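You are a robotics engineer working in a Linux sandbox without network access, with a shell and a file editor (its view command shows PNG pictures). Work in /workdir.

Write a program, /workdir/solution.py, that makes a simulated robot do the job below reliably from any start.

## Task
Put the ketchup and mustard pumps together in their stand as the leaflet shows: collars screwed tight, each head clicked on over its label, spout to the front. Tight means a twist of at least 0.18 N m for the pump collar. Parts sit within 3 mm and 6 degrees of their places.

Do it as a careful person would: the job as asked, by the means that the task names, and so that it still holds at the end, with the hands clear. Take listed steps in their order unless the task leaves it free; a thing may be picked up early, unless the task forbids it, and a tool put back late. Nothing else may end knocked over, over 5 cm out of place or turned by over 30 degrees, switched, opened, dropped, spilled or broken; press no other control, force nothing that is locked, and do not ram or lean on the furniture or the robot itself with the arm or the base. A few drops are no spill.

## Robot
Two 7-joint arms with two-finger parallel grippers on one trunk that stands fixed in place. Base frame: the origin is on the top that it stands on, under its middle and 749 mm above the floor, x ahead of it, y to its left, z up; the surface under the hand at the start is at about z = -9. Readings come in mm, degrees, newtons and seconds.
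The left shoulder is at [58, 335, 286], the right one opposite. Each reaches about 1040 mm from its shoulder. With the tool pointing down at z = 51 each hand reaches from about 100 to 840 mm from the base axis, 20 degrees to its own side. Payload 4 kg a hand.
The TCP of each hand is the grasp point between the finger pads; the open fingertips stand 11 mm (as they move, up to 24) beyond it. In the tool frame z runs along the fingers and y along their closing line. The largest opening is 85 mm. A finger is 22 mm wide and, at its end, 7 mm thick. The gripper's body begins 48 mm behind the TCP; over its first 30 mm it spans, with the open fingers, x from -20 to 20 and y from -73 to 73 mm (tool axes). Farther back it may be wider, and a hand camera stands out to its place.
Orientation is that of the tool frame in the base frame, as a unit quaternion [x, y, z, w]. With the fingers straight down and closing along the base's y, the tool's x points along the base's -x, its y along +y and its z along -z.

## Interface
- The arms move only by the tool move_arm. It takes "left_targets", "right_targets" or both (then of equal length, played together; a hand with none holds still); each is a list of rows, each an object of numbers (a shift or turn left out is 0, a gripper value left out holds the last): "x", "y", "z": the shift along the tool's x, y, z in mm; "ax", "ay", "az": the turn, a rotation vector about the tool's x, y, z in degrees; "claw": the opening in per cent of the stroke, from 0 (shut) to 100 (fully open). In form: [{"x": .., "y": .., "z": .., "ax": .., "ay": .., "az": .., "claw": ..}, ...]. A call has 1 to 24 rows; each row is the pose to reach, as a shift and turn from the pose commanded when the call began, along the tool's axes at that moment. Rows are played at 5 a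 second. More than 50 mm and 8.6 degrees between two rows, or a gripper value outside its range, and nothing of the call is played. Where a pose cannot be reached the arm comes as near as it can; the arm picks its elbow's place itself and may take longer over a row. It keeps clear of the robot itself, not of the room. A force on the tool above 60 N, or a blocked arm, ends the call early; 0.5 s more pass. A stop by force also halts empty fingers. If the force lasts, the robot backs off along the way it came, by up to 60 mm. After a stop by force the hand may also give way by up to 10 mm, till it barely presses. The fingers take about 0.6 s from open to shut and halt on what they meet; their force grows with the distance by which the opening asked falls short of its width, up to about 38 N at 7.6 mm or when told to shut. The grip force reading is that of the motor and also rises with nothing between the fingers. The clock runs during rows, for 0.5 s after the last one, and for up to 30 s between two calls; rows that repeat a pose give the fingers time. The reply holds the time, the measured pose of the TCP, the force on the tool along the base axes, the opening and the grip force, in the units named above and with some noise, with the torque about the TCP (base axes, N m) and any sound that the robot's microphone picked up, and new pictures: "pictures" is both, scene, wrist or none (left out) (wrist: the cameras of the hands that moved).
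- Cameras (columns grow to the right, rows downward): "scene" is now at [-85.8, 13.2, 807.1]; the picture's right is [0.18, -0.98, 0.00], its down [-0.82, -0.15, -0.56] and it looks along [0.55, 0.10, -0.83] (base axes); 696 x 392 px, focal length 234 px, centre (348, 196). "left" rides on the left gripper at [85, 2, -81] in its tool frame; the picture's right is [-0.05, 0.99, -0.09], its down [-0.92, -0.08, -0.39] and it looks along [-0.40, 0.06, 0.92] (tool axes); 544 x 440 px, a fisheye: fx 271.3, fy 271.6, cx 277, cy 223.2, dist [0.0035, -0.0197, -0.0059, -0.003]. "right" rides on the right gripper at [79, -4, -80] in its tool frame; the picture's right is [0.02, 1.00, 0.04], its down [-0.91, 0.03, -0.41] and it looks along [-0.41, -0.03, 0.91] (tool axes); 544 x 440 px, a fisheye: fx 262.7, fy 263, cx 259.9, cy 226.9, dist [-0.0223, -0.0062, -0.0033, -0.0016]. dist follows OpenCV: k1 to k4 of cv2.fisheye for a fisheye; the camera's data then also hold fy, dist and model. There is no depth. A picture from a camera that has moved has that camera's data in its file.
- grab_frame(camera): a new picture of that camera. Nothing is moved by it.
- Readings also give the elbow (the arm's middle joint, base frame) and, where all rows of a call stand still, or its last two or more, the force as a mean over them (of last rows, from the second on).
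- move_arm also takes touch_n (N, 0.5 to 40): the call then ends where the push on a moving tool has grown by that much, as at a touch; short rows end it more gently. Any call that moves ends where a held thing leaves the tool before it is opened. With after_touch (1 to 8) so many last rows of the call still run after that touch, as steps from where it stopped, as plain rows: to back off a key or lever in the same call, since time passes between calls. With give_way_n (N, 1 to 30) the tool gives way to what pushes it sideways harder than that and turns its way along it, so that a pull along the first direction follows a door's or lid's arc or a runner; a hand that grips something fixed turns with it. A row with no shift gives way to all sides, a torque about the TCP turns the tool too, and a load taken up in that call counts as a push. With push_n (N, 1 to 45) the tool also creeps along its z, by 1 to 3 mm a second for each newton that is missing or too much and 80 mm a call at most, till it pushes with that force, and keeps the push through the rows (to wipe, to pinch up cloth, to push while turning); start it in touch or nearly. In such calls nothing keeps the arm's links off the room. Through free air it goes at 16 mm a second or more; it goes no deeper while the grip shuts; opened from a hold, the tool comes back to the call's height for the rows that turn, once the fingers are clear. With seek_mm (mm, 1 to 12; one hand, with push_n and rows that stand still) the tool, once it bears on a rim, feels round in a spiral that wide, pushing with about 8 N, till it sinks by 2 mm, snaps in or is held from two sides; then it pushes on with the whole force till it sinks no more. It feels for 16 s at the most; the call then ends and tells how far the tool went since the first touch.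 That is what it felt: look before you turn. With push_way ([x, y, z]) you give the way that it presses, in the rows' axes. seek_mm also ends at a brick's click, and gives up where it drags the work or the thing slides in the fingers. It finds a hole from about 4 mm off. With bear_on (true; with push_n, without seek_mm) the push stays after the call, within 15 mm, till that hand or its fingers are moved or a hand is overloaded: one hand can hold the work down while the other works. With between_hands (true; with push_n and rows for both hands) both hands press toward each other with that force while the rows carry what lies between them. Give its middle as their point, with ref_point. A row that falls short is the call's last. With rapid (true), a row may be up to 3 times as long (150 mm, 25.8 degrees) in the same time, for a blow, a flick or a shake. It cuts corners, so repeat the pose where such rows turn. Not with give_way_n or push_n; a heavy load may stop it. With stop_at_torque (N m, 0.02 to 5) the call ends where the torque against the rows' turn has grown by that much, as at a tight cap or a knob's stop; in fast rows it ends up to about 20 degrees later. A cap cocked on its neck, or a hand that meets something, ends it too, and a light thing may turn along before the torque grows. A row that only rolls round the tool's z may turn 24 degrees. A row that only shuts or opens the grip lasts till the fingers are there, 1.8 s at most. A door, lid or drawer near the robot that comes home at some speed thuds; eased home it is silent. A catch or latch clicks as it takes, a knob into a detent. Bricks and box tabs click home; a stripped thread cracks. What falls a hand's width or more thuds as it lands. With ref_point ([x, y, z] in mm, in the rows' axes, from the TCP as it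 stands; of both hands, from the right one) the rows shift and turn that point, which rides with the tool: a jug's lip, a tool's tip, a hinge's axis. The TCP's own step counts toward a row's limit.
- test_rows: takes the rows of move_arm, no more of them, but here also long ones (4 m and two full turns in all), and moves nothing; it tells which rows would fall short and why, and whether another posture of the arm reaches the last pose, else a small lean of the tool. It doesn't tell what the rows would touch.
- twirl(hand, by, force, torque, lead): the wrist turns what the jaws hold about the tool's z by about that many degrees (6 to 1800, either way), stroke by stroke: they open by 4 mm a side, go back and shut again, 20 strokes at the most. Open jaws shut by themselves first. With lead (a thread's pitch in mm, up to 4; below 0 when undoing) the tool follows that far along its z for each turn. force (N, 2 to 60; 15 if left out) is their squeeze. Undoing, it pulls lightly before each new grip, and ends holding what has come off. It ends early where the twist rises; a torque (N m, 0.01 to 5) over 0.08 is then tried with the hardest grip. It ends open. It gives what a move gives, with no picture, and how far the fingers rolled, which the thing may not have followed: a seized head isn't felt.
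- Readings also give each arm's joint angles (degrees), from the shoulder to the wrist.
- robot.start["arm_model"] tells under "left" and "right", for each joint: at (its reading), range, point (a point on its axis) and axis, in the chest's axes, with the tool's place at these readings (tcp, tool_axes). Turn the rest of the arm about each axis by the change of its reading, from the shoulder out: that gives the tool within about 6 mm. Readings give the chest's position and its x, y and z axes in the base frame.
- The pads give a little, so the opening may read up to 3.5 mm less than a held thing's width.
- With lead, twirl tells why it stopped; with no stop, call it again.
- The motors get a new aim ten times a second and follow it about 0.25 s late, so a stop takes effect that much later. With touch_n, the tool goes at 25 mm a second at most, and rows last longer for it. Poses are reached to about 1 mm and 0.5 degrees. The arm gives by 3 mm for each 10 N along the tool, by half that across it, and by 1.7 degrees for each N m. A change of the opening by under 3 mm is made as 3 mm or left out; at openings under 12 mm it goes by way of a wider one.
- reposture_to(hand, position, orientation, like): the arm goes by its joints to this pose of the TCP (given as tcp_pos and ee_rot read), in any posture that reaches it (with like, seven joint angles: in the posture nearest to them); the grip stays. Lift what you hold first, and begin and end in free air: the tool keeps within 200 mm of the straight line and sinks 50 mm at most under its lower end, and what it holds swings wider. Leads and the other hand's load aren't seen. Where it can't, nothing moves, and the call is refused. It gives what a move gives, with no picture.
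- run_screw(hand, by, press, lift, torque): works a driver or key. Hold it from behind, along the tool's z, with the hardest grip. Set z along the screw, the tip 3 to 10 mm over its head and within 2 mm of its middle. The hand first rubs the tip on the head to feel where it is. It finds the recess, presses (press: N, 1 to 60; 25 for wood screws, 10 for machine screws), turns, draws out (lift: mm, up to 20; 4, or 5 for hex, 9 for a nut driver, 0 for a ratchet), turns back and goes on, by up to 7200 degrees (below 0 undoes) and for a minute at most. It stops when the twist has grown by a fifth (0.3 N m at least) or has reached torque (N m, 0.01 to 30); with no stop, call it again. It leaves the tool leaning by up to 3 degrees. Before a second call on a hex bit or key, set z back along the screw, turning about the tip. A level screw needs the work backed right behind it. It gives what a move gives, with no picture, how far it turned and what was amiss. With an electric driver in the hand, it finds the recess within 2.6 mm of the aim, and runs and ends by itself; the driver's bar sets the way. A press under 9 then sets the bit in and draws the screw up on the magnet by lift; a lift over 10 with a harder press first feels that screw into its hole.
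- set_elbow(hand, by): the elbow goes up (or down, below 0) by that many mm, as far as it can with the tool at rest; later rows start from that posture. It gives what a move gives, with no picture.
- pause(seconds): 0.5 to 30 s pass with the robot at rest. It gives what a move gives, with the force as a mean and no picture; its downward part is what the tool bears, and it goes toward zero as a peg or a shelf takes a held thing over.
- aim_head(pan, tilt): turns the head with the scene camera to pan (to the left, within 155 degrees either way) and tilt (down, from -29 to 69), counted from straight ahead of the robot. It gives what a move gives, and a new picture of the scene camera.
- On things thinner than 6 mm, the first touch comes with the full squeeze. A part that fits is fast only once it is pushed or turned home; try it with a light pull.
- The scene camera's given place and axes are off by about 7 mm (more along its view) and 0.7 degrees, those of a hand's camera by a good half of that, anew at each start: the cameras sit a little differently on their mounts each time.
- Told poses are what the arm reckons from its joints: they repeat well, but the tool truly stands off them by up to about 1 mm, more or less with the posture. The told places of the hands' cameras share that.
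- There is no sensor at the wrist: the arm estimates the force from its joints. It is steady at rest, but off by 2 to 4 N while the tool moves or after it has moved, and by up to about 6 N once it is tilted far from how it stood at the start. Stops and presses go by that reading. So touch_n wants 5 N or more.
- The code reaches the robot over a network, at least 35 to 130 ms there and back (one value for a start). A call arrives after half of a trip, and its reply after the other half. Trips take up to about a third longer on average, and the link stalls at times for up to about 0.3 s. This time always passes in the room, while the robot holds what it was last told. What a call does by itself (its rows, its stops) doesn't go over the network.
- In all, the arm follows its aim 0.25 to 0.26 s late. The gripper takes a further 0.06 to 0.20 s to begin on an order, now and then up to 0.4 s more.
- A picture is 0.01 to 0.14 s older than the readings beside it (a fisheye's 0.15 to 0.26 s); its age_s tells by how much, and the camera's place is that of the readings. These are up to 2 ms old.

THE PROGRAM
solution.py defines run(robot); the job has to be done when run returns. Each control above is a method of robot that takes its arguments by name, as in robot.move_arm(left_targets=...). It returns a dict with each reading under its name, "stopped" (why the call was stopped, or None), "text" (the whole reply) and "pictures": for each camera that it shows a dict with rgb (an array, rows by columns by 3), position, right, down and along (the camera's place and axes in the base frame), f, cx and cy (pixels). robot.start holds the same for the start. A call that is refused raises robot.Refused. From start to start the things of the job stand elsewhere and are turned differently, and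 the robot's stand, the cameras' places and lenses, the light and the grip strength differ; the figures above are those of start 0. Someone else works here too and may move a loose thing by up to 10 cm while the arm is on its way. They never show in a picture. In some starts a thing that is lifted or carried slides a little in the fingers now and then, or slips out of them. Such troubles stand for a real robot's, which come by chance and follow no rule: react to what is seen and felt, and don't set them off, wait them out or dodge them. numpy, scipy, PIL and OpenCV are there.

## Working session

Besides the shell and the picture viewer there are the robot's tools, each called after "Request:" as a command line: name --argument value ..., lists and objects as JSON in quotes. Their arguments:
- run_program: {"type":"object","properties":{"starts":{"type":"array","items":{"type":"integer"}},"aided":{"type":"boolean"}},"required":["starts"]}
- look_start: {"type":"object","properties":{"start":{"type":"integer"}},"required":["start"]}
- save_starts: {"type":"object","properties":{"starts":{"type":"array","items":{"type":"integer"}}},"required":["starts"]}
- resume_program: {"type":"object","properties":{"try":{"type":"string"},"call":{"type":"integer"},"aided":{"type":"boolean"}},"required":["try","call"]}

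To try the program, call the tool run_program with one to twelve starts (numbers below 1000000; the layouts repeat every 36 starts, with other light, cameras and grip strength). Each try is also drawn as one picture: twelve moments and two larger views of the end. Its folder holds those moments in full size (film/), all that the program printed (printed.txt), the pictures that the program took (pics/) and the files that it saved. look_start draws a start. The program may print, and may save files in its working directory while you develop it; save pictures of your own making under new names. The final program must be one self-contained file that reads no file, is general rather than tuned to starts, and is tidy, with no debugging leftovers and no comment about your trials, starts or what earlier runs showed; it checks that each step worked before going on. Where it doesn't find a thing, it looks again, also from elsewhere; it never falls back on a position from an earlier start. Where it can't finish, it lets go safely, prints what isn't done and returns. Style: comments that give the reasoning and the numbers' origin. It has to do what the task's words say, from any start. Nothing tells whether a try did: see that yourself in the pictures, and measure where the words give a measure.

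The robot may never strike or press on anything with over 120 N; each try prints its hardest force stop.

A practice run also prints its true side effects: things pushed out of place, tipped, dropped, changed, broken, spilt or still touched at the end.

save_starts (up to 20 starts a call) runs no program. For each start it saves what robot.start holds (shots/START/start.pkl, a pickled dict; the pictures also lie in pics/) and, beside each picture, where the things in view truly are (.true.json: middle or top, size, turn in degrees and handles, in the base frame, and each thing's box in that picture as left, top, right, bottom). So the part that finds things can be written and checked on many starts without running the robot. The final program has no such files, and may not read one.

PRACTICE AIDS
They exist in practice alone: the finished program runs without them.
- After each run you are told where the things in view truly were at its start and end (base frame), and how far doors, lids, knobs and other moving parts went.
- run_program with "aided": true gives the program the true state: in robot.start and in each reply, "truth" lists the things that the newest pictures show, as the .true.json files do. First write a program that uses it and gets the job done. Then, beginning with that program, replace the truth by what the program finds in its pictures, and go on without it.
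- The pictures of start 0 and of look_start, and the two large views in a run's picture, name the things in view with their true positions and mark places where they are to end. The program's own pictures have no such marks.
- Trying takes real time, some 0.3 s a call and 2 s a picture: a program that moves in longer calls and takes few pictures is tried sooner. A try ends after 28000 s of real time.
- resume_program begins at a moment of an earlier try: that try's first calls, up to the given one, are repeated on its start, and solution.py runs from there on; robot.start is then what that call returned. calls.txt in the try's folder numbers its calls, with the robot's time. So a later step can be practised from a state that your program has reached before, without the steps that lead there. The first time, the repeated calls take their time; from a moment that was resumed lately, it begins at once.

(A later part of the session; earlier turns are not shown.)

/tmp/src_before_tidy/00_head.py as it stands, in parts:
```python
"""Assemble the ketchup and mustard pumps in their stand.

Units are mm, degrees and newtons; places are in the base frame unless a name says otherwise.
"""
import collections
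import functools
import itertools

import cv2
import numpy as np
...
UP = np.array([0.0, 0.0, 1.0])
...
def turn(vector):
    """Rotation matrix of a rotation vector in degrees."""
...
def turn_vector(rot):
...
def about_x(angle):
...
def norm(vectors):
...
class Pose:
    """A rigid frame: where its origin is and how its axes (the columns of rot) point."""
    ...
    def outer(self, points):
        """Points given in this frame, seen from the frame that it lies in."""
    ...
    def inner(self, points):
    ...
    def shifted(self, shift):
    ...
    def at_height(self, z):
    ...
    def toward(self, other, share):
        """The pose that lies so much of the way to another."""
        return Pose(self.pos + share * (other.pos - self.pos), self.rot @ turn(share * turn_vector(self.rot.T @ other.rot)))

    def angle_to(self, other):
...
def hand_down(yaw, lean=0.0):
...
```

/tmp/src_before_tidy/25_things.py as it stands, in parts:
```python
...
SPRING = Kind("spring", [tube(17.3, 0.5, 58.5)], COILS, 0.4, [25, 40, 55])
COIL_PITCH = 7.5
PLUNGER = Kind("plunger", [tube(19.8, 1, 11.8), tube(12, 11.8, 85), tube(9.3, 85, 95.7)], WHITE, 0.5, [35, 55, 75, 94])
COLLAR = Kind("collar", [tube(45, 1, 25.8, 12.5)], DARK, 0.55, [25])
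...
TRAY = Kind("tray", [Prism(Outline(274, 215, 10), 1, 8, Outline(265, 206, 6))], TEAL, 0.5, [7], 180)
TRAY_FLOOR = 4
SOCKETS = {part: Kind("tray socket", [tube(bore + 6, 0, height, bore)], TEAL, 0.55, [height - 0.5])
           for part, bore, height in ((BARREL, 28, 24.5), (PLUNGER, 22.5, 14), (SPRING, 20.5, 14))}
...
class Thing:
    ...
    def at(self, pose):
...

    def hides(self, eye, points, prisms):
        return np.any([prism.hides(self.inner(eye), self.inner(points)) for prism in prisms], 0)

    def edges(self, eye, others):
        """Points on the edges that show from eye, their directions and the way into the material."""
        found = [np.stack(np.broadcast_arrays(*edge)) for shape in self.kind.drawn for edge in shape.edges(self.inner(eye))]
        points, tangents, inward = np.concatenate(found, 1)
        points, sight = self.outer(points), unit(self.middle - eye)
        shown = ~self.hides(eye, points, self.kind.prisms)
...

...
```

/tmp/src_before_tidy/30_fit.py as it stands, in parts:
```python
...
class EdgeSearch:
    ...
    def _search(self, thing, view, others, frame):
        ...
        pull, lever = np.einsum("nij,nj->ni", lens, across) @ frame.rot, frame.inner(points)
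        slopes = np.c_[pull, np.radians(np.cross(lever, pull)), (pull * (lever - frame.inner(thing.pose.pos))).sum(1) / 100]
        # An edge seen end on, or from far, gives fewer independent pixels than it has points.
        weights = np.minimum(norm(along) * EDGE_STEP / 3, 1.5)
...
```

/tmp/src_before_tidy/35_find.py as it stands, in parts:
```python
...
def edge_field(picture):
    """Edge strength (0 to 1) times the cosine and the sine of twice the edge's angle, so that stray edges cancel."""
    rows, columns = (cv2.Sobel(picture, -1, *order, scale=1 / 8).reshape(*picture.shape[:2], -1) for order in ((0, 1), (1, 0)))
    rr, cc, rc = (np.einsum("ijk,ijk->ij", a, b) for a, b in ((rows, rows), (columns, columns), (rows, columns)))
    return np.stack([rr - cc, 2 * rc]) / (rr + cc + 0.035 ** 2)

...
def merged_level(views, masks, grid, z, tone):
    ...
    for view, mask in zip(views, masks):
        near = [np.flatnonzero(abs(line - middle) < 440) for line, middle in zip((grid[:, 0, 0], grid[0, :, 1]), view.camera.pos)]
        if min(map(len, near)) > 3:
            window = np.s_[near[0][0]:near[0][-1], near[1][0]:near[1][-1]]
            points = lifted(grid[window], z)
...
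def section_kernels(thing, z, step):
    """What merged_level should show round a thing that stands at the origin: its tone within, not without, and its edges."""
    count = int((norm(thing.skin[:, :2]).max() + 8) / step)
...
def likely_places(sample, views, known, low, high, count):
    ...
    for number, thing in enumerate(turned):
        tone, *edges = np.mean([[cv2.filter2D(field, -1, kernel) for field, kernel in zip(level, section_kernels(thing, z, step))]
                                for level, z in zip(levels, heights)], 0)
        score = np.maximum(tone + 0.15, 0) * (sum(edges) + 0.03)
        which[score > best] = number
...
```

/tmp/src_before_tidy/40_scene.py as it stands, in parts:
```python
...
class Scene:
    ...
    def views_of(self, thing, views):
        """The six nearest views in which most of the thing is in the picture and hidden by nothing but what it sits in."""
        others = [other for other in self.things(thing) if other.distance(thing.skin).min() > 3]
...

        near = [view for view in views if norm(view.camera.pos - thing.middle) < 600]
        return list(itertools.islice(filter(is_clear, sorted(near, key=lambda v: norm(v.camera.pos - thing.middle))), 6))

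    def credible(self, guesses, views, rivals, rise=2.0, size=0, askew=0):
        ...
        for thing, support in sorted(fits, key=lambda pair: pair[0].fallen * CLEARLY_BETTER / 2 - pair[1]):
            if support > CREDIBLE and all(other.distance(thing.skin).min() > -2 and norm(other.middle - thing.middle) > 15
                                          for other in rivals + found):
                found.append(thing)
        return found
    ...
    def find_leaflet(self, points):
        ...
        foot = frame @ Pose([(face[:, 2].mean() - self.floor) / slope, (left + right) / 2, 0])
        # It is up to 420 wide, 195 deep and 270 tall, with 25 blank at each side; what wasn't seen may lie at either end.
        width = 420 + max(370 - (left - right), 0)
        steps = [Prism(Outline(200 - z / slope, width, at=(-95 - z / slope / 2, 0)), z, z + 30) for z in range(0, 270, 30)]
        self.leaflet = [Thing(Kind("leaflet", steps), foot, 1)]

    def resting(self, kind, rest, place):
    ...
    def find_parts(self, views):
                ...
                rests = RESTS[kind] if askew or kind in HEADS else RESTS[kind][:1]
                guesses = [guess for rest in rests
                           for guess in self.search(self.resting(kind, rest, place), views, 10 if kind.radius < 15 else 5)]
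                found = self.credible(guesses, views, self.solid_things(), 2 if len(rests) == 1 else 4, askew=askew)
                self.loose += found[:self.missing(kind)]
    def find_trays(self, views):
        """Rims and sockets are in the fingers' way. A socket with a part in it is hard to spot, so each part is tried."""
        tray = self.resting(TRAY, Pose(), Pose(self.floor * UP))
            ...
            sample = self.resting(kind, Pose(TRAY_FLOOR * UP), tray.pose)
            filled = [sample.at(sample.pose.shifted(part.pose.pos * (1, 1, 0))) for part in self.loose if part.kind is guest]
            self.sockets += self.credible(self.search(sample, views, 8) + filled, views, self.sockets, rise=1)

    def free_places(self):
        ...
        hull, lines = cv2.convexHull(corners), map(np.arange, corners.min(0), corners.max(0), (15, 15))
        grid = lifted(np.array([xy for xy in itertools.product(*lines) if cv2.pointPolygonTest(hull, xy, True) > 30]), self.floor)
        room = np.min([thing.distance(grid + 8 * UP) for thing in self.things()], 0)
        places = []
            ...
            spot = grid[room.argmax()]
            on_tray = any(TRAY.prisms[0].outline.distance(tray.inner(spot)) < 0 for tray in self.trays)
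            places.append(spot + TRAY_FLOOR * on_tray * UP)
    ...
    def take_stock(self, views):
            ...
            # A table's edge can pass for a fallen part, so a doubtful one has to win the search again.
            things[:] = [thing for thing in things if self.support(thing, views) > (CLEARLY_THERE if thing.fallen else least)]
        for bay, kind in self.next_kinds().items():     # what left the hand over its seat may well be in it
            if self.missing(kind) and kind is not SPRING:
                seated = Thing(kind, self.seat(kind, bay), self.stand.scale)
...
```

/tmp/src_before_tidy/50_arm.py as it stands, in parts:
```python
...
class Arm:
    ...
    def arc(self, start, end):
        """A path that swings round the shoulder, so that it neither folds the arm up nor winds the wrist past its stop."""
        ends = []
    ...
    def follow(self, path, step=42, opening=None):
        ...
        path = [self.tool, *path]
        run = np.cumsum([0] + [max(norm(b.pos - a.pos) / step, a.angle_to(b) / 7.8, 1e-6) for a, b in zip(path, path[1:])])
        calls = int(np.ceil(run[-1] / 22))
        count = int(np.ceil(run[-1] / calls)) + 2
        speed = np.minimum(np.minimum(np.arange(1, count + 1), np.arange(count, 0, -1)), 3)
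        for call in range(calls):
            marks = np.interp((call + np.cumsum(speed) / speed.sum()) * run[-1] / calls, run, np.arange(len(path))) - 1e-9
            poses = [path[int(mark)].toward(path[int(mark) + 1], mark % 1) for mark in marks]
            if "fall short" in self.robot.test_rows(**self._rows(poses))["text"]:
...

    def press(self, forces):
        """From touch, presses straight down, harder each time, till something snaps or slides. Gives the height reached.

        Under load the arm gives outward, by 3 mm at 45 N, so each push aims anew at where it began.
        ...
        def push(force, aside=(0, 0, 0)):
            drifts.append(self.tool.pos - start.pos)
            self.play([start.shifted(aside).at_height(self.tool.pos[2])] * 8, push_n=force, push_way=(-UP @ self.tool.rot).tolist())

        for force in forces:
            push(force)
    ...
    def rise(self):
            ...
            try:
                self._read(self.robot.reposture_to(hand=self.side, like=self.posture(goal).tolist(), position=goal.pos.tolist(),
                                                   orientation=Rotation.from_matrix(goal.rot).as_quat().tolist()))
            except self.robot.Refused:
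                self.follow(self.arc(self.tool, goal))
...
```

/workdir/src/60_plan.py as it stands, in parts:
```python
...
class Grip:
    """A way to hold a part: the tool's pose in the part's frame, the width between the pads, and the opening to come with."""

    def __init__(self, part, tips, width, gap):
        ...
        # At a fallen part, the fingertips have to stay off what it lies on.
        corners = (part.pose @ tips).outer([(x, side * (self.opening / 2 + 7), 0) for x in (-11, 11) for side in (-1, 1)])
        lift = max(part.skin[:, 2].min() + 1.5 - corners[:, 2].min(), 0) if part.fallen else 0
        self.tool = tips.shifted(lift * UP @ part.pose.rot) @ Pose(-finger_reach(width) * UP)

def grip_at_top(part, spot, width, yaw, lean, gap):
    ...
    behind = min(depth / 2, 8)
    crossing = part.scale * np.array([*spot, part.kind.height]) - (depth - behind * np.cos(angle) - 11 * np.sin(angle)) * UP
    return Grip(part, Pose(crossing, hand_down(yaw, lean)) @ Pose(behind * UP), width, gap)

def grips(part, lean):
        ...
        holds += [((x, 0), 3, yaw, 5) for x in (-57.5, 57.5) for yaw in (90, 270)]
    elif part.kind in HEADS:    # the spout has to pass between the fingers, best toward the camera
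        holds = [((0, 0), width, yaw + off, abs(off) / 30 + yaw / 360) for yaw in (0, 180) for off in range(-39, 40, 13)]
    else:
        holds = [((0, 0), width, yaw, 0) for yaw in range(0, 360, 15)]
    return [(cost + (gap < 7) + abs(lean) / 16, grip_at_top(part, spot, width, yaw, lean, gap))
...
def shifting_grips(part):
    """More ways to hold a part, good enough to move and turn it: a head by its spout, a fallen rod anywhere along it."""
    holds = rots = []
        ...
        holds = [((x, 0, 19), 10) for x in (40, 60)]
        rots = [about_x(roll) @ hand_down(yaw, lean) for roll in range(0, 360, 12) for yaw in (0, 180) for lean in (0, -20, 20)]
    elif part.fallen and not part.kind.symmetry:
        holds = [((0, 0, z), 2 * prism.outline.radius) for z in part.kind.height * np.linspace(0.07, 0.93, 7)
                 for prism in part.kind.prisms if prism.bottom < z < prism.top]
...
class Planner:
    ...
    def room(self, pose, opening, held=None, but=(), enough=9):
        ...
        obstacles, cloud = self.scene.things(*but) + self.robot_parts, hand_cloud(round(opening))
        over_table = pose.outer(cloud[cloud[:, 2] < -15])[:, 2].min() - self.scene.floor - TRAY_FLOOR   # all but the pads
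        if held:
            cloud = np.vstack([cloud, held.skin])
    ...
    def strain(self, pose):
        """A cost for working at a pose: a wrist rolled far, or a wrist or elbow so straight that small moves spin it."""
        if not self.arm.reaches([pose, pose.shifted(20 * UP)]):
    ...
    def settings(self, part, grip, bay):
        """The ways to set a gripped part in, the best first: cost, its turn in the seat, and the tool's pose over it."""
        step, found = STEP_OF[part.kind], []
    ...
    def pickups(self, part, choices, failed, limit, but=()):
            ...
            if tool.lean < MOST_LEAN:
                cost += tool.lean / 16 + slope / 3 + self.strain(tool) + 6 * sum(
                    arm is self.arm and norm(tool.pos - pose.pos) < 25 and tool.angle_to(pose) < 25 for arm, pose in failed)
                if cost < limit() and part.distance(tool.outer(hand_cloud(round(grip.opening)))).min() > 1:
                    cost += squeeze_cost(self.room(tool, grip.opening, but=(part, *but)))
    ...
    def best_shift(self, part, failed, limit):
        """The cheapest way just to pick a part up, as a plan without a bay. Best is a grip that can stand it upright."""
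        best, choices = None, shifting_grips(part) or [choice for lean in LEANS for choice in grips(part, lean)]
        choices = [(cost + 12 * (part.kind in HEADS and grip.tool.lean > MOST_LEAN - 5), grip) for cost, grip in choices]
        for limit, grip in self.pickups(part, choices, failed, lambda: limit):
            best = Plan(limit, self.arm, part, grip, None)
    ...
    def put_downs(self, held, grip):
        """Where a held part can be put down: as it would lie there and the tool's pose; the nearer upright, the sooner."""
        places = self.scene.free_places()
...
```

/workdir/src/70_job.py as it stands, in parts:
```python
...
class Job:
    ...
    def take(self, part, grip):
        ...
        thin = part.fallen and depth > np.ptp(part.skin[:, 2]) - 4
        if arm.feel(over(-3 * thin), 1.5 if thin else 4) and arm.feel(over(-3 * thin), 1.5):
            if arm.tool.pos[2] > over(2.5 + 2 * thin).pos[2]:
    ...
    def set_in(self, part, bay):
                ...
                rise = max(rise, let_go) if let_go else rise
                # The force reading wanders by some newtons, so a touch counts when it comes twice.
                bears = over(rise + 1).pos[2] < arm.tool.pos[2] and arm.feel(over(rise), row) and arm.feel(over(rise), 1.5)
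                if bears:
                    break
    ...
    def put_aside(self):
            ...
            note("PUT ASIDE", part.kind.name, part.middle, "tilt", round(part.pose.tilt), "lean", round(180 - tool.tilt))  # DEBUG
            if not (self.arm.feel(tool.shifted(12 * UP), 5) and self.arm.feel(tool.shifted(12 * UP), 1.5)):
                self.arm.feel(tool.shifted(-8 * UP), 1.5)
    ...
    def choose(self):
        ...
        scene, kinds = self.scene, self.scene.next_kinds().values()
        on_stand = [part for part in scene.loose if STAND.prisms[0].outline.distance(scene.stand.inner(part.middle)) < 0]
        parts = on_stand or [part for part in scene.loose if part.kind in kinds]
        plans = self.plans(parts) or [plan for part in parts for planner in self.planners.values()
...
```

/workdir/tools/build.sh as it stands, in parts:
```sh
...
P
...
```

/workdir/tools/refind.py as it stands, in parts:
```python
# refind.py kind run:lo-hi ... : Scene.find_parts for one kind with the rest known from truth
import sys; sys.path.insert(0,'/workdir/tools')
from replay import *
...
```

```bash
cd /workdir && cat > /tmp/tidy1.py <<'E'
import sys; sys.path.insert(0,'/workdir/tools')
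from ed import *
f='00_head.py'
sub(f,'''"""Assemble the ketchup and mustard pumps in their stand.

Units''','''"""Assemble the ketchup and mustard pumps in their stand.

Both hands first survey the table from above. The pictures tell how the cameras truly sit, and
shapes laid onto their edges give the stand, its labels and every part. Then one arm at a time
builds in jars, lids, barrels, springs, plungers, collars and heads, in the leaflet's order. Each
part is measured before it is gripped, in the fingers and in its seat, and is lowered by feel.
After any setback the robot looks where things are now, and goes on from there.

Units''')
sub(f,'''        return Pose(self.pos + share * (other.pos - self.pos), self.rot @ turn(share * turn_vector(self.rot.T @ other.rot)))
''','''        swing = turn_vector(self.rot.T @ other.rot)
        return Pose(self.pos + share * (other.pos - self.pos), self.rot @ turn(share * swing))
''')
f='25_things.py'
sub(f,'''        found = [np.stack(np.broadcast_arrays(*edge)) for shape in self.kind.drawn for edge in shape.edges(self.inner(eye))]
''','''        found = [np.stack(np.broadcast_arrays(*edge))
                 for shape in self.kind.drawn for edge in shape.edges(self.inner(eye))]
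''')
sub(f,'COIL_PITCH = 7.5\n','COIL_PITCH = 7.5    # mm from one of its eight turns to the next\n')
sub(f,'TRAY_FLOOR = 4\n','TRAY_FLOOR = 4      # mm over the table\n')
f='30_fit.py'
sub(f,'''        slopes = np.c_[pull, np.radians(np.cross(lever, pull)), (pull * (lever - frame.inner(thing.pose.pos))).sum(1) / 100]
''','''        growth = (pull * (lever - frame.inner(thing.pose.pos))).sum(1) / 100
        slopes = np.c_[pull, np.radians(np.cross(lever, pull)), growth]
''')
f='35_find.py'
sub(f,'''    rows, columns = (cv2.Sobel(picture, -1, *order, scale=1 / 8).reshape(*picture.shape[:2], -1) for order in ((0, 1), (1, 0)))
''','''    rows, columns = (cv2.Sobel(picture, -1, *order, scale=1 / 8).reshape(*picture.shape[:2], -1)
                     for order in ((0, 1), (1, 0)))
''')
sub(f,'''        near = [np.flatnonzero(abs(line - middle) < 440) for line, middle in zip((grid[:, 0, 0], grid[0, :, 1]), view.camera.pos)]
''','''        near = [np.flatnonzero(abs(line - middle) < 440)
                for line, middle in zip((grid[:, 0, 0], grid[0, :, 1]), view.camera.pos)]
''')
sub(f,'''    """What merged_level should show round a thing that stands at the origin: its tone within, not without, and its edges."""''',
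'''    """What merged_level should show round a thing at the origin: its tone within, not without, and its edges."""''')
sub(f,'''        tone, *edges = np.mean([[cv2.filter2D(field, -1, kernel) for field, kernel in zip(level, section_kernels(thing, z, step))]
''','''        tone, *edges = np.mean([[cv2.filter2D(field, -1, kernel)
                                 for field, kernel in zip(level, section_kernels(thing, z, step))]
''')
f='40_scene.py'
sub(f,'''        """The six nearest views in which most of the thing is in the picture and hidden by nothing but what it sits in."""''',
'''        """The six nearest views that show most of the thing, hidden by nothing but what it sits in."""''')
sub(f,'''        near = [view for view in views if norm(view.camera.pos - thing.middle) < 600]
        return list(itertools.islice(filter(is_clear, sorted(near, key=lambda v: norm(v.camera.pos - thing.middle))), 6))
''','''        near = [view for view in views if norm(view.camera.pos - thing.middle) < 600]   # beyond, a pixel is over 2 mm
        near.sort(key=lambda view: norm(view.camera.pos - thing.middle))
        return list(itertools.islice(filter(is_clear, near), 6))
''')
sub(f,'''            if support > CREDIBLE and all(other.distance(thing.skin).min() > -2 and norm(other.middle - thing.middle) > 15
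                                          for other in rivals + found):
''','''            apart = (other.distance(thing.skin).min() > -2 and norm(other.middle - thing.middle) > 15
                     for other in rivals + found)
            if support > CREDIBLE and all(apart):
''')
sub(f,'''        # It is up to 420 wide, 195 deep and 270 tall, with 25 blank at each side; what wasn't seen may lie at either end.
''','''        # It is up to 420 wide, 195 deep and 270 tall, with 25 blank at each side.
        # What wasn't seen of it may lie at either end.
''')
sub(f,'''        steps = [Prism(Outline(200 - z / slope, width, at=(-95 - z / slope / 2, 0)), z, z + 30) for z in range(0, 270, 30)]
''','''        steps = [Prism(Outline(200 - z / slope, width, at=(-95 - z / slope / 2, 0)), z, z + 30)
                 for z in range(0, 270, 30)]
''')
sub(f,'''                guesses = [guess for rest in rests
                           for guess in self.search(self.resting(kind, rest, place), views, 10 if kind.radius < 15 else 5)]
''','''                count = 10 if kind.radius < 15 else 5   # thin things have more look-alikes
                guesses = [guess for rest in rests
                           for guess in self.search(self.resting(kind, rest, place), views, count)]
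''')
sub(f,'''        """Rims and sockets are in the fingers' way. A socket with a part in it is hard to spot, so each part is tried."""''',
'''        """Rims and sockets are in the fingers' way. A filled socket is hard to spot, so each part's foot is tried."""''')
sub(f,'''            filled = [sample.at(sample.pose.shifted(part.pose.pos * (1, 1, 0))) for part in self.loose if part.kind is guest]
''','''            filled = [sample.at(sample.pose.shifted(part.pose.pos * (1, 1, 0)))
                      for part in self.loose if part.kind is guest]
''')
sub(f,'''        grid = lifted(np.array([xy for xy in itertools.product(*lines) if cv2.pointPolygonTest(hull, xy, True) > 30]), self.floor)
''','''        grid = np.array([(*xy, self.floor) for xy in itertools.product(*lines)
                         if cv2.pointPolygonTest(hull, xy, True) > 30])
''')
sub(f,'''            things[:] = [thing for thing in things if self.support(thing, views) > (CLEARLY_THERE if thing.fallen else least)]
''','''            things[:] = [thing for thing in things
                         if self.support(thing, views) > (CLEARLY_THERE if thing.fallen else least)]
''')
f='50_arm.py'
sub(f,'''        """A path that swings round the shoulder, so that it neither folds the arm up nor winds the wrist past its stop."""''',
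'''        """A path that swings round the shoulder: it neither folds the arm up nor winds the wrist past its stop."""''')
sub(f,'''        run = np.cumsum([0] + [max(norm(b.pos - a.pos) / step, a.angle_to(b) / 7.8, 1e-6) for a, b in zip(path, path[1:])])
        calls = int(np.ceil(run[-1] / 22))
''','''        # The way is counted in rows. One may turn by 8.6 degrees, and a call has 24, two of them for the soft ends.
        run = np.cumsum([0] + [max(norm(b.pos - a.pos) / step, a.angle_to(b) / 7.8, 1e-6)
                               for a, b in zip(path, path[1:])])
        calls = int(np.ceil(run[-1] / 22))
''')
sub(f,'''            marks = np.interp((call + np.cumsum(speed) / speed.sum()) * run[-1] / calls, run, np.arange(len(path))) - 1e-9
''','''            shares = (call + np.cumsum(speed) / speed.sum()) / calls
            marks = np.interp(shares * run[-1], run, np.arange(len(path))) - 1e-9
''')
sub(f,'''        """From touch, presses straight down, harder each time, till something snaps or slides. Gives the height reached.
''','''        """From touch, presses down, harder each time, till something snaps or slides. Gives the height reached.
''')
sub(f,'''            self.play([start.shifted(aside).at_height(self.tool.pos[2])] * 8, push_n=force, push_way=(-UP @ self.tool.rot).tolist())
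''','''            self.play([start.shifted(aside).at_height(self.tool.pos[2])] * 8,
                      push_n=force, push_way=(-UP @ self.tool.rot).tolist())
''')
sub(f,'''                self._read(self.robot.reposture_to(hand=self.side, like=self.posture(goal).tolist(), position=goal.pos.tolist(),
                                                   orientation=Rotation.from_matrix(goal.rot).as_quat().tolist()))
''','''                self._read(self.robot.reposture_to(hand=self.side, position=goal.pos.tolist(),
                                                   orientation=Rotation.from_matrix(goal.rot).as_quat().tolist(),
                                                   like=self.posture(goal).tolist()))
''')
f='60_plan.py'
sub(f,'''    """A way to hold a part: the tool's pose in the part's frame, the width between the pads, and the opening to come with."""''',
'''    """A way to hold a part: the tool's pose in its frame, its width between the pads, the opening to come with."""''')
sub(f,'''        corners = (part.pose @ tips).outer([(x, side * (self.opening / 2 + 7), 0) for x in (-11, 11) for side in (-1, 1)])
''','''        corners = (part.pose @ tips).outer([(x, side * (self.opening / 2 + 7), 0)
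                                            for x in (-11, 11) for side in (-1, 1)])
''')
sub(f,'''    crossing = part.scale * np.array([*spot, part.kind.height]) - (depth - behind * np.cos(angle) - 11 * np.sin(angle)) * UP
''','''    below_top = depth - behind * np.cos(angle) - 11 * np.sin(angle)
    crossing = part.scale * np.array([*spot, part.kind.height]) - below_top * UP
''')
sub(f,'''        holds = [((0, 0), width, yaw + off, abs(off) / 30 + yaw / 360) for yaw in (0, 180) for off in range(-39, 40, 13)]
''','''        holds = [((0, 0), width, yaw + off, abs(off) / 30 + yaw / 360)
                 for yaw in (0, 180) for off in range(-39, 40, 13)]
''')
sub(f,'''    """More ways to hold a part, good enough to move and turn it: a head by its spout, a fallen rod anywhere along it."""''',
'''    """More ways to hold a part, good enough to move and turn it: a head by its spout, a fallen rod anywhere."""''')
sub(f,'''        rots = [about_x(roll) @ hand_down(yaw, lean) for roll in range(0, 360, 12) for yaw in (0, 180) for lean in (0, -20, 20)]
''','''        rots = [about_x(roll) @ hand_down(yaw, lean)
                for roll in range(0, 360, 12) for yaw in (0, 180) for lean in (0, -20, 20)]
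''')
sub(f,'''        over_table = pose.outer(cloud[cloud[:, 2] < -15])[:, 2].min() - self.scene.floor - TRAY_FLOOR   # all but the pads
''','''        behind_pads = cloud[cloud[:, 2] < -15]
        over_table = pose.outer(behind_pads)[:, 2].min() - self.scene.floor - TRAY_FLOOR
''')
sub(f,'''        """A cost for working at a pose: a wrist rolled far, or a wrist or elbow so straight that small moves spin it."""''',
'''        """The cost of working at a pose: a wrist rolled far, or a joint so straight that small moves spin it."""''')
sub(f,'''        """The ways to set a gripped part in, the best first: cost, its turn in the seat, and the tool's pose over it."""''',
'''        """The ways to set a gripped part in, the best first: cost, its turn in the seat, the tool's pose over it."""''')
sub(f,'''                cost += tool.lean / 16 + slope / 3 + self.strain(tool) + 6 * sum(
                    arm is self.arm and norm(tool.pos - pose.pos) < 25 and tool.angle_to(pose) < 25 for arm, pose in failed)
''','''                failures = sum(arm is self.arm and norm(tool.pos - pose.pos) < 25 and tool.angle_to(pose) < 25
                               for arm, pose in failed)
                cost += tool.lean / 16 + slope / 3 + self.strain(tool) + 6 * failures
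''')
sub(f,'''        """The cheapest way just to pick a part up, as a plan without a bay. Best is a grip that can stand it upright."""''',
'''        """The cheapest way just to pick a part up, as a plan without a bay. Best is a grip that can right it."""''')
sub(f,'''        choices = [(cost + 12 * (part.kind in HEADS and grip.tool.lean > MOST_LEAN - 5), grip) for cost, grip in choices]
''','''        if part.kind in HEADS:
            choices = [(cost + 12 * (grip.tool.lean > MOST_LEAN - 5), grip) for cost, grip in choices]
''')
sub(f,'''        """Where a held part can be put down: as it would lie there and the tool's pose; the nearer upright, the sooner."""''',
'''        """Where a held part can be put down, upright first: the part as it would rest there, and the tool's pose."""''')
f='70_job.py'
sub(f,'''                # The force reading wanders by some newtons, so a touch counts when it comes twice.
                bears = over(rise + 1).pos[2] < arm.tool.pos[2] and arm.feel(over(rise), row) and arm.feel(over(rise), 1.5)
''','''                bears = over(rise + 1).pos[2] < arm.tool.pos[2] and arm.is_held_up(over(rise), row)
''')
sub(f,'''        if arm.feel(over(-3 * thin), 1.5 if thin else 4) and arm.feel(over(-3 * thin), 1.5):''','''        if arm.is_held_up(over(-3 * thin), 1.5 if thin else 4):''')
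sub(f,'''            if not (self.arm.feel(tool.shifted(12 * UP), 5) and self.arm.feel(tool.shifted(12 * UP), 1.5)):''','''            if not self.arm.is_held_up(tool.shifted(12 * UP), 5):''')
sub(f,'''        on_stand = [part for part in scene.loose if STAND.prisms[0].outline.distance(scene.stand.inner(part.middle)) < 0]
''','''        on_stand = [part for part in scene.loose if scene.stand.is_under(part.middle)]    # in the way, so first
''')
sub('40_scene.py','''any(TRAY.prisms[0].outline.distance(tray.inner(spot)) < 0 for tray in self.trays)''','''any(tray.is_under(spot) for tray in self.trays)''')
sub('25_things.py','''    def hides(self, eye, points, prisms):''','''    def is_under(self, point):
        return self.kind.prisms[0].outline.distance(self.inner(point)) < 0

    def hides(self, eye, points, prisms):''')
sub('50_arm.py','''    def press(self, forces):''','''    def is_held_up(self, goal, step):
        """As feel; but the force reading wanders by some newtons, so a touch counts only when it comes twice."""
        return self.feel(goal, step) and self.feel(goal, 1.5)

    def press(self, forces):''')
E
python3 /tmp/tidy1.py && tools/build.sh final && awk 'length($0)>120' solution.py | head; wc -l solution.py
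```

```text
1883 solution.py
```

```bash
cd /workdir && tools/build.sh dev/log.py
```

```text
(no output)
```

Request:
run_program --starts '[108,109,110,111,112,113,114,115,116,117]' --aided true

```text
start 108: the program ran to its end; ended at 986 s after 677 calls; force stops 0; side effects: none; picture: runs/025_start108/film.png
truly, at the start (base frame, mm): sauce jar middle [663.0, -295.0, 44.0], turned -62.0 degrees; pump lid middle [625.0, -213.0, 8.0], turned 126.0 degrees; pump barrel middle [576.0, -136.0, 51.0], turned 50.0 degrees; pump spring middle [668.0, -69.0, 20.0], turned 55.0 degrees; pump plunger middle [711.0, -176.0, 43.0], turned 6.0 degrees; sauce jar middle [197.0, 253.0, 44.0], turned -59.0 degrees; pump lid middle [254.0, 167.0, 8.0], turned -146.0 degrees; pump barrel middle [352.0, 208.0, 55.0], turned 151.0 degrees; pump spring middle [370.0, 97.0, 20.0], turned -87.0 degrees; pump plunger middle [317.0, 261.0, 43.0], turned 44.0 degrees; pump collar middle [782.0, -188.0, 8.0], turned 124.0 degrees; ketchup pump head middle [782.0, -240.0, 13.0], turned 118.0 degrees; pump collar middle [349.0, 294.0, 8.0], turned -40.0 degrees; mustard pump head middle [302.0, 331.0, 13.0], turned 124.0 degrees; sauce pump leaflet middle [435.0, -430.0, 123.0], turned 116.0 degrees; mustard pump tray middle [284.0, 239.0, 5.0], turned 124.0 degrees
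truly, at the end (base frame, mm): sauce jar middle [452.0, 12.0, 47.0], turned -46.0 degrees; pump lid middle [519.0, -59.0, 102.0], turned 134.0 degrees; pump barrel middle [518.0, -59.0, 67.0], turned 67.0 degrees; pump plunger middle [519.0, -59.0, 119.0], turned 22.0 degrees; sauce jar middle [520.0, -60.0, 47.0], turned -46.0 degrees; pump lid middle [452.0, 12.0, 102.0], turned 134.0 degrees; pump barrel middle [451.0, 13.0, 67.0], turned 133.0 degrees; pump plunger middle [451.0, 13.0, 119.0], turned 30.0 degrees; pump collar middle [452.0, 12.0, 117.0], turned 3.0 degrees; ketchup pump head middle [547.0, -32.0, 170.0], turned 133.0 degrees; pump collar middle [519.0, -59.0, 117.0], turned 79.0 degrees; mustard pump head middle [479.0, 39.0, 170.0], turned 133.0 degrees; sauce pump leaflet middle [435.0, -430.0, 123.0], turned 116.0 degrees
Both pumps are put together.

start 109: the program ran to its end; ended at 1325 s after 994 calls; force stops 0; side effects: sp barrel0 on the floor; picture: runs/025_start109/film.png
truly, at the start (base frame, mm): sauce jar middle [733.0, -331.0, 50.0], turned 132.0 degrees; pump lid middle [650.0, -268.0, 14.0], turned 122.0 degrees; pump barrel middle [680.0, -12.0, 57.0], turned -133.0 degrees; pump spring middle [656.0, -53.0, 27.0], turned 55.0 degrees; pump plunger middle [739.0, -209.0, 49.0], turned 75.0 degrees; sauce jar middle [215.0, 214.0, 50.0], turned -38.0 degrees; pump lid middle [303.0, 144.0, 14.0], turned -32.0 degrees; pump barrel middle [464.0, 171.0, 57.0], turned 101.0 degrees; pump spring middle [380.0, 105.0, 27.0], turned 44.0 degrees; pump plunger middle [297.0, 255.0, 49.0], turned -20.0 degrees; pump collar middle [757.0, -154.0, 14.0], turned 111.0 degrees; ketchup pump head middle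 [811.0, -223.0, 19.0], turned 148.0 degrees; pump collar middle [377.0, 280.0, 14.0], turned -11.0 degrees; mustard pump head middle [287.0, 322.0, 19.0], turned 139.0 degrees; sauce pump leaflet middle [461.0, -387.0, 120.0], turned 122.0 degrees; mustard pump tray middle [295.0, 227.0, 11.0], turned 139.0 degrees
truly, at the end (base frame, mm): sauce jar middle [492.0, -76.0, 53.0], turned 134.0 degrees; pump lid middle [491.0, -76.0, 109.0], turned 134.0 degrees; pump barrel middle [872.0, 223.0, -728.0], turned 135.0 degrees; pump spring middle [656.0, -53.0, 27.0], turned 55.0 degrees; pump plunger middle [739.0, -209.0, 49.0], turned 75.0 degrees; sauce jar middle [424.0, -5.0, 53.0], turned -46.0 degrees; pump lid middle [424.0, -4.0, 109.0], turned -46.0 degrees; pump barrel middle [491.0, -76.0, 73.0], turned 88.0 degrees; pump spring middle [380.0, 105.0, 27.0], turned 44.0 degrees; pump plunger middle [297.0, 255.0, 49.0], turned -20.0 degrees; pump collar middle [757.0, -154.0, 14.0], turned 111.0 degrees; ketchup pump head middle [811.0, -223.0, 19.0], turned 148.0 degrees; pump collar middle [377.0, 280.0, 14.0], turned -11.0 degrees; mustard pump head middle [287.0, 322.0, 19.0], turned 139.0 degrees; sauce pump leaflet middle [461.0, -387.0, 120.0], turned 122.0 degrees
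Setback: the right arm did not get through: stopped in row 5 (right hand): the held thing left the tool; the commanded pose is now the measured one.
Setback: no barrel is in sight and in reach.
Setback: the barrel is not where it should be.
Setback: the barrel is not where it should be.
Setback: no barrel is in sight and in reach.
Setback: no barrel is in sight and in reach.
Setback: the barrel is not where it should be.
Setback: no barrel is in sight and in reach.
Setback: no barrel is in sight and in reach.
Not done: building in the mustard pump's barrel; building in the ketchup pump's spring; building in the mustard pump's spring; building in the ketchup pump's plunger; building in the mustard pump's plunger; building in the ketchup pump's collar; building in the mustard pump's collar; building in the ketchup pump's head; building in the mustard pump's head.

start 110: the program ran to its end; ended at 1205 s after 881 calls; force stops 0; side effects: none; picture: runs/025_start110/film.png
truly, at the start (base frame, mm): sauce jar middle [461.0, -156.0, 46.0], turned 63.0 degrees; pump lid middle [489.0, -56.0, 9.0], turned 64.0 degrees; pump barrel middle [647.0, 14.0, 53.0], turned 64.0 degrees; pump spring middle [592.0, -94.0, 26.0], turned 174.0 degrees; pump plunger middle [617.0, -210.0, 45.0], turned -116.0 degrees; sauce jar middle [468.0, 509.0, 46.0], turned -79.0 degrees; pump lid middle [481.0, 424.0, 9.0], turned -86.0 degrees; pump barrel middle [670.0, 322.0, 53.0], turned -91.0 degrees; pump spring middle [509.0, 326.0, 22.0], turned 165.0 degrees; pump plunger middle [572.0, 464.0, 45.0], turned -15.0 degrees; pump collar middle [645.0, -107.0, 9.0], turned -91.0 degrees; ketchup pump head middle [591.0, -183.0, 14.0], turned 82.0 degrees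; pump collar middle [620.0, 463.0, 9.0], turned -74.0 degrees; mustard pump head middle [517.0, 607.0, 6.0], turned -114.0 degrees; sauce pump leaflet middle [231.0, -59.0, 123.0], turned 86.0 degrees; ketchup pump tray middle [535.0, -106.0, 6.0], turned 82.0 degrees
truly, at the end (base frame, mm): sauce jar middle [490.0, 136.0, 49.0], turned 90.0 degrees; pump lid middle [490.0, 136.0, 105.0], turned 90.0 degrees; pump plunger middle [490.0, 136.0, 122.0], turned -90.0 degrees; sauce jar middle [491.0, 235.0, 49.0], turned -90.0 degrees; pump lid middle [491.0, 235.0, 105.0], turned -89.0 degrees; pump collar middle [490.0, 136.0, 120.0], turned -52.0 degrees; ketchup pump head middle [530.0, 136.0, 173.0], turned 89.0 degrees; pump collar middle [491.0, 235.0, 120.0], turned -26.0 degrees; mustard pump head middle [530.0, 236.0, 174.0], turned 91.0 degrees; mustard pump tray middle [532.0, 463.0, 6.0], turned 91.0 degrees
Setback: the left arm did not get through: stopped in row 5 (left hand): the held thing left the tool; the commanded pose is now the measured one.
Setback: the left arm did not get through: stopped in row 6 (left hand): the held thing left the tool; the commanded pose is now the measured one.
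Setback: the jar stops 53 mm over its seat.
Both pumps are put together.

start 111: the program ran to its end; ended at 1028 s after 683 calls; force stops 0; side effects: none; picture: runs/025_start111/film.png
truly, at the start (base frame, mm): sauce jar middle [696.0, -297.0, 45.0], turned -46.0 degrees; pump lid middle [631.0, -230.0, 10.0], turned 119.0 degrees; pump barrel middle [507.0, -211.0, 51.0], turned -124.0 degrees; pump spring middle [521.0, -270.0, 22.0], turned -40.0 degrees; pump plunger middle [719.0, -185.0, 44.0], turned 91.0 degrees; sauce jar middle [177.0, 270.0, 41.0], turned -35.0 degrees; pump lid middle [247.0, 17.0, 10.0], turned 137.0 degrees; pump barrel middle [134.0, 79.0, 55.0], turned -95.0 degrees; pump spring middle [106.0, 189.0, 22.0], turned 161.0 degrees; pump plunger middle [278.0, 121.0, 44.0], turned 108.0 degrees; pump collar middle [764.0, -146.0, 10.0], turned 30.0 degrees; ketchup pump head middle [784.0, -208.0, 15.0], turned 139.0 degrees; pump collar middle [332.0, 152.0, 10.0], turned 2.0 degrees; mustard pump head middle [245.0, 181.0, 15.0], turned 140.0 degrees; sauce pump leaflet middle [463.0, -540.0, 120.0], turned 123.0 degrees; sauce pump stand middle [428.0, -89.0, 22.0], turned 133.0 degrees
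truly, at the end (base frame, mm): sauce jar middle [396.0, -53.0, 48.0], turned -47.0 degrees; pump lid middle [460.0, -123.0, 100.0], turned 134.0 degrees; pump barrel middle [459.0, -123.0, 66.0], turned -111.0 degrees; pump plunger middle [460.0, -123.0, 116.0], turned 95.0 degrees; sauce jar middle [460.0, -123.0, 48.0], turned 133.0 degrees; pump lid middle [396.0, -53.0, 100.0], turned 134.0 degrees; pump plunger middle [397.0, -53.0, 116.0], turned 85.0 degrees; pump collar middle [460.0, -123.0, 115.0], turned 16.0 degrees; ketchup pump head middle [488.0, -98.0, 165.0], turned 133.0 degrees; pump collar middle [396.0, -53.0, 115.0], turned -5.0 degrees; mustard pump head middle [424.0, -28.0, 165.0], turned 133.0 degrees; sauce pump leaflet middle [463.0, -540.0, 120.0], turned 123.0 degrees
Both pumps are put together.

start 112: the program ran to its end; ended at 965 s after 680 calls; force stops 0; side effects: none; picture: runs/025_start112/film.png
truly, at the start (base frame, mm): sauce jar middle [486.0, -229.0, 42.0], turned 118.0 degrees; pump lid middle [430.0, -130.0, 7.0], turned 117.0 degrees; pump barrel middle [472.0, 17.0, 48.0], turned -124.0 degrees; pump spring middle [381.0, 14.0, 19.0], turned 122.0 degrees; pump plunger middle [521.0, -110.0, 41.0], turned -166.0 degrees; sauce jar middle [474.0, 483.0, 42.0], turned -92.0 degrees; pump lid middle [471.0, 408.0, 7.0], turned -91.0 degrees; pump barrel middle [499.0, 604.0, 48.0], turned -99.0 degrees; pump spring middle [651.0, 307.0, 19.0], turned -61.0 degrees; pump plunger middle [572.0, 448.0, 41.0], turned 47.0 degrees; pump collar middle [593.0, -88.0, 7.0], turned -51.0 degrees; ketchup pump head middle [588.0, -238.0, 6.0], turned 161.0 degrees; pump collar middle [639.0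, 461.0, 7.0], turned -20.0 degrees; mustard pump head middle [598.0, 511.0, 12.0], turned 89.0 degrees; sauce pump leaflet middle [184.0, -29.0, 119.0], turned 85.0 degrees; mustard pump tray middle [534.0, 449.0, 5.0], turned 89.0 degrees
truly, at the end (base frame, mm): sauce jar middle [469.0, 130.0, 45.0], turned 87.0 degrees; pump lid middle [470.0, 130.0, 97.0], turned 87.0 degrees; sauce jar middle [474.0, 223.0, 45.0], turned -93.0 degrees; pump lid middle [475.0, 223.0, 97.0], turned -93.0 degrees; pump plunger middle [471.0, 130.0, 113.0], turned 15.0 degrees; pump collar middle [470.0, 130.0, 112.0], turned 89.0 degrees; ketchup pump head middle [507.0, 128.0, 163.0], turned 87.0 degrees; pump collar middle [475.0, 223.0, 112.0], turned -5.0 degrees; mustard pump head middle [511.0, 222.0, 163.0], turned 87.0 degrees; mustard pump tray middle [534.0, 449.0, 5.0], turned 89.0 degrees
Both pumps are put together.

start 113: the program ran to its end; ended at 1044 s after 684 calls; force stops 0; side effects: none; picture: runs/025_start113/film.png
truly, at the start (base frame, mm): sauce jar middle [682.0, -306.0, 50.0], turned 118.0 degrees; pump lid middle [593.0, -238.0, 13.0], turned -52.0 degrees; pump barrel middle [482.0, -236.0, 57.0], turned 37.0 degrees; pump spring middle [314.0, 172.0, 30.0], turned -64.0 degrees; pump plunger middle [692.0, -225.0, 49.0], turned -96.0 degrees; sauce jar middle [204.0, 138.0, 50.0], turned -24.0 degrees; pump lid middle [275.0, 69.0, 13.0], turned -46.0 degrees; pump barrel middle [179.0, 314.0, 57.0], turned -152.0 degrees; pump spring middle [75.0, 145.0, 26.0], turned 18.0 degrees; pump plunger middle [785.0, -187.0, 49.0], turned 92.0 degrees; pump collar middle [751.0, -158.0, 13.0], turned 112.0 degrees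; ketchup pump head middle [849.0, -280.0, 10.0], turned -4.0 degrees; pump collar middle [363.0, 194.0, 13.0], turned -61.0 degrees; mustard pump head middle [289.0, 240.0, 18.0], turned 132.0 degrees; sauce pump stand middle [416.0, -77.0, 26.0], turned 139.0 degrees; mustard pump tray middle [285.0, 146.0, 11.0], turned 132.0 degrees
truly, at the end (base frame, mm): sauce jar middle [454.0, -110.0, 53.0], turned 139.0 degrees; pump lid middle [454.0, -110.0, 109.0], turned -40.0 degrees; pump plunger middle [380.0, -43.0, 126.0], turned -75.0 degrees; sauce jar middle [379.0, -44.0, 53.0], turned -41.0 degrees; pump lid middle [379.0, -43.0, 109.0], turned -41.0 degrees; pump plunger middle [454.0, -109.0, 126.0], turned 111.0 degrees; pump collar middle [454.0, -110.0, 124.0], turned -122.0 degrees; ketchup pump head middle [481.0, -81.0, 178.0], turned 137.0 degrees; pump collar middle [379.0, -43.0, 124.0], turned 31.0 degrees; mustard pump head middle [405.0, -14.0, 178.0], turned 139.0 degrees; sauce pump leaflet middle [380.0, -459.0, 125.0], turned 150.0 degrees
Both pumps are put together.

start 114: the program ran to its end; ended at 1008 s after 686 calls; force stops 0; side effects: none; picture: runs/025_start114/film.png
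truly, at the start (base frame, mm): sauce jar middle [495.0, -343.0, 50.0], turned -107.0 degrees; pump lid middle [538.0, -232.0, 16.0], turned -110.0 degrees; pump barrel middle [557.0, -152.0, 57.0], turned -171.0 degrees; pump spring middle [406.0, -216.0, 28.0], turned -124.0 degrees; pump plunger middle [619.0, -298.0, 49.0], turned 130.0 degrees; sauce jar middle [466.0, 346.0, 50.0], turned -75.0 degrees; pump lid middle [506.0, 242.0, 16.0], turned -96.0 degrees; pump barrel middle [481.0, 438.0, 57.0], turned -74.0 degrees; pump spring middle [371.0, 268.0, 28.0], turned 120.0 degrees; pump plunger middle [560.0, 304.0, 49.0], turned -17.0 degrees; pump collar middle [666.0, -329.0, 16.0], turned -58.0 degrees; ketchup pump head middle [620.0, -389.0, 20.0], turned 74.0 degrees; pump collar middle [613.0, 328.0, 16.0], turned 151.0 degrees; mustard pump head middle [591.0, 368.0, 20.0], turned 104.0 degrees; sauce pump stand middle [486.0, 6.0, 28.0], turned 94.0 degrees; sauce pump leaflet middle [259.0, -310.0, 125.0], turned 105.0 degrees
truly, at the end (base frame, mm): sauce jar middle [490.0, -40.0, 53.0], turned -85.0 degrees; pump lid middle [490.0, -40.0, 105.0], turned -85.0 degrees; pump plunger middle [490.0, -40.0, 121.0], turned 167.0 degrees; sauce jar middle [483.0, 53.0, 53.0], turned -85.0 degrees; pump lid middle [483.0, 53.0, 105.0], turned -85.0 degrees; pump collar middle [483.0, 53.0, 120.0], turned 145.0 degrees; ketchup pump head middle [527.0, -37.0, 170.0], turned 95.0 degrees; pump collar middle [490.0, -40.0, 120.0], turned -155.0 degrees; mustard pump head middle [520.0, 55.0, 170.0], turned 94.0 degrees; sauce pump leaflet middle [259.0, -310.0, 125.0], turned 105.0 degrees
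Both pumps are put together.

start 115: the program ran to its end; ended at 1012 s after 683 calls; force stops 0; side effects: none; picture: runs/025_start115/film.png
truly, at the start (base frame, mm): sauce jar middle [650.0, -267.0, 44.0], turned -54.0 degrees; pump lid middle [605.0, -199.0, 10.0], turned -42.0 degrees; pump barrel middle [656.0, -124.0, 54.0], turned -24.0 degrees; pump spring middle [697.0, -192.0, 26.0], turned 91.0 degrees; pump plunger middle [670.0, -87.0, 43.0], turned 28.0 degrees; sauce jar middle [197.0, 148.0, 44.0], turned -46.0 degrees; pump lid middle [363.0, 54.0, 6.0], turned -38.0 degrees; pump barrel middle [242.0, 56.0, 54.0], turned 17.0 degrees; pump spring middle [213.0, 324.0, 22.0], turned -35.0 degrees; pump plunger middle [313.0, 186.0, 43.0], turned -78.0 degrees; pump collar middle [749.0, -134.0, 10.0], turned -109.0 degrees; ketchup pump head middle [841.0, -281.0, 7.0], turned -9.0 degrees; pump collar middle [306.0, 235.0, 10.0], turned -22.0 degrees; mustard pump head middle [263.0, 254.0, 15.0], turned 136.0 degrees; sauce pump stand middle [444.0, -65.0, 22.0], turned 139.0 degrees; mustard pump tray middle [265.0, 166.0, 7.0], turned 136.0 degrees
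truly, at the end (base frame, mm): sauce jar middle [409.0, -34.0, 47.0], turned -41.0 degrees; pump lid middle [480.0, -95.0, 99.0], turned -40.0 degrees; pump barrel middle [479.0, -95.0, 66.0], turned -8.0 degrees; pump plunger middle [480.0, -94.0, 115.0], turned 51.0 degrees; sauce jar middle [479.0, -95.0, 47.0], turned -41.0 degrees; pump lid middle [410.0, -33.0, 99.0], turned -41.0 degrees; pump barrel middle [410.0, -33.0, 66.0], turned 35.0 degrees; pump plunger middle [410.0, -33.0, 115.0], turned -88.0 degrees; pump collar middle [410.0, -33.0, 113.0], turned -88.0 degrees; ketchup pump head middle [503.0, -66.0, 164.0], turned 141.0 degrees; pump collar middle [480.0, -95.0, 113.0], turned -92.0 degrees; mustard pump head middle [434.0, -5.0, 163.0], turned 139.0 degrees; sauce pump leaflet middle [430.0, -484.0, 118.0], turned 130.0 degrees
Both pumps are put together.

start 116: the program ran to its end; ended at 988 s after 691 calls; force stops 0; side effects: none; picture: runs/025_start116/film.png
truly, at the start (base frame, mm): sauce jar middle [712.0, -311.0, 45.0], turned 134.0 degrees; pump lid middle [632.0, -94.0, 6.0], turned 133.0 degrees; pump barrel middle [610.0, -229.0, 55.0], turned -141.0 degrees; pump spring middle [328.0, 198.0, 26.0], turned 175.0 degrees; pump plunger middle [764.0, -217.0, 44.0], turned 155.0 degrees; sauce jar middle [146.0, 258.0, 41.0], turned -61.0 degrees; pump lid middle [278.0, 107.0, 10.0], turned -109.0 degrees; pump barrel middle [305.0, 336.0, 51.0], turned -133.0 degrees; pump spring middle [380.0, 335.0, 22.0], turned -9.0 degrees; pump plunger middle [707.0, -239.0, 44.0], turned 153.0 degrees; pump collar middle [782.0, -170.0, 9.0], turned 95.0 degrees; ketchup pump head middle [824.0,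 -252.0, 14.0], turned 129.0 degrees; pump collar middle [371.0, 229.0, 9.0], turned 44.0 degrees; mustard pump head middle [306.0, 264.0, 14.0], turned 130.0 degrees; mustard pump tray middle [298.0, 174.0, 7.0], turned 130.0 degrees; sauce pump leaflet middle [423.0, -477.0, 123.0], turned 130.0 degrees
truly, at the end (base frame, mm): sauce jar middle [493.0, -78.0, 47.0], turned 133.0 degrees; pump lid middle [494.0, -78.0, 101.0], turned 134.0 degrees; pump plunger middle [494.0, -77.0, 117.0], turned 169.0 degrees; sauce jar middle [429.0, -8.0, 47.0], turned -47.0 degrees; pump lid middle [429.0, -8.0, 101.0], turned -46.0 degrees; pump plunger middle [430.0, -8.0, 117.0], turned -163.0 degrees; pump collar middle [494.0, -78.0, 116.0], turned -114.0 degrees; ketchup pump head middle [521.0, -52.0, 167.0], turned 133.0 degrees; pump collar middle [429.0, -8.0, 116.0], turned 77.0 degrees; mustard pump head middle [457.0, 18.0, 167.0], turned 133.0 degrees; sauce pump leaflet middle [423.0, -477.0, 123.0], turned 130.0 degrees
Both pumps are put together.

start 117: the program ran to its end; ended at 977 s after 668 calls; force stops 0; side effects: none; picture: runs/025_start117/film.png
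truly, at the start (base frame, mm): sauce jar middle [481.0, -181.0, 44.0], turned -103.0 degrees; pump lid middle [480.0, -75.0, 9.0], turned 54.0 degrees; pump barrel middle [652.0, 38.0, 50.0], turned -43.0 degrees; pump spring middle [588.0, -92.0, 25.0], turned 42.0 degrees; pump plunger middle [560.0, -149.0, 43.0], turned -178.0 degrees; sauce jar middle [464.0, 502.0, 44.0], turned 90.0 degrees; pump lid middle [481.0, 405.0, 9.0], turned -92.0 degrees; pump barrel middle [528.0, 592.0, 50.0], turned 167.0 degrees; pump spring middle [569.0, 441.0, 25.0], turned 83.0 degrees; pump plunger middle [593.0, 413.0, 43.0], turned -108.0 degrees; pump collar middle [614.0, -154.0, 9.0], turned 179.0 degrees; ketchup pump head middle [555.0, -244.0, 9.0], turned -31.0 degrees; pump collar middle [628.0, 453.0, 9.0], turned -23.0 degrees; mustard pump head middle [594.0, 505.0, 14.0], turned 91.0 degrees; mustard pump tray middle [532.0, 441.0, 7.0], turned 91.0 degrees; sauce pump leaflet middle [177.0, -40.0, 124.0], turned 94.0 degrees
truly, at the end (base frame, mm): sauce jar middle [494.0, 129.0, 47.0], turned -89.0 degrees; pump lid middle [494.0, 223.0, 99.0], turned 91.0 degrees; sauce jar middle [494.0, 223.0, 47.0], turned 90.0 degrees; pump lid middle [493.0, 129.0, 99.0], turned -89.0 degrees; pump plunger middle [494.0, 129.0, 115.0], turned -136.0 degrees; pump collar middle [493.0, 129.0, 114.0], turned 54.0 degrees; ketchup pump head middle [531.0, 128.0, 164.0], turned 90.0 degrees; pump collar middle [494.0, 223.0, 114.0], turned 119.0 degrees; mustard pump head middle [531.0, 224.0, 164.0], turned 90.0 degrees; mustard pump tray middle [532.0, 441.0, 7.0], turned 91.0 degrees
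Both pumps are put together.
```

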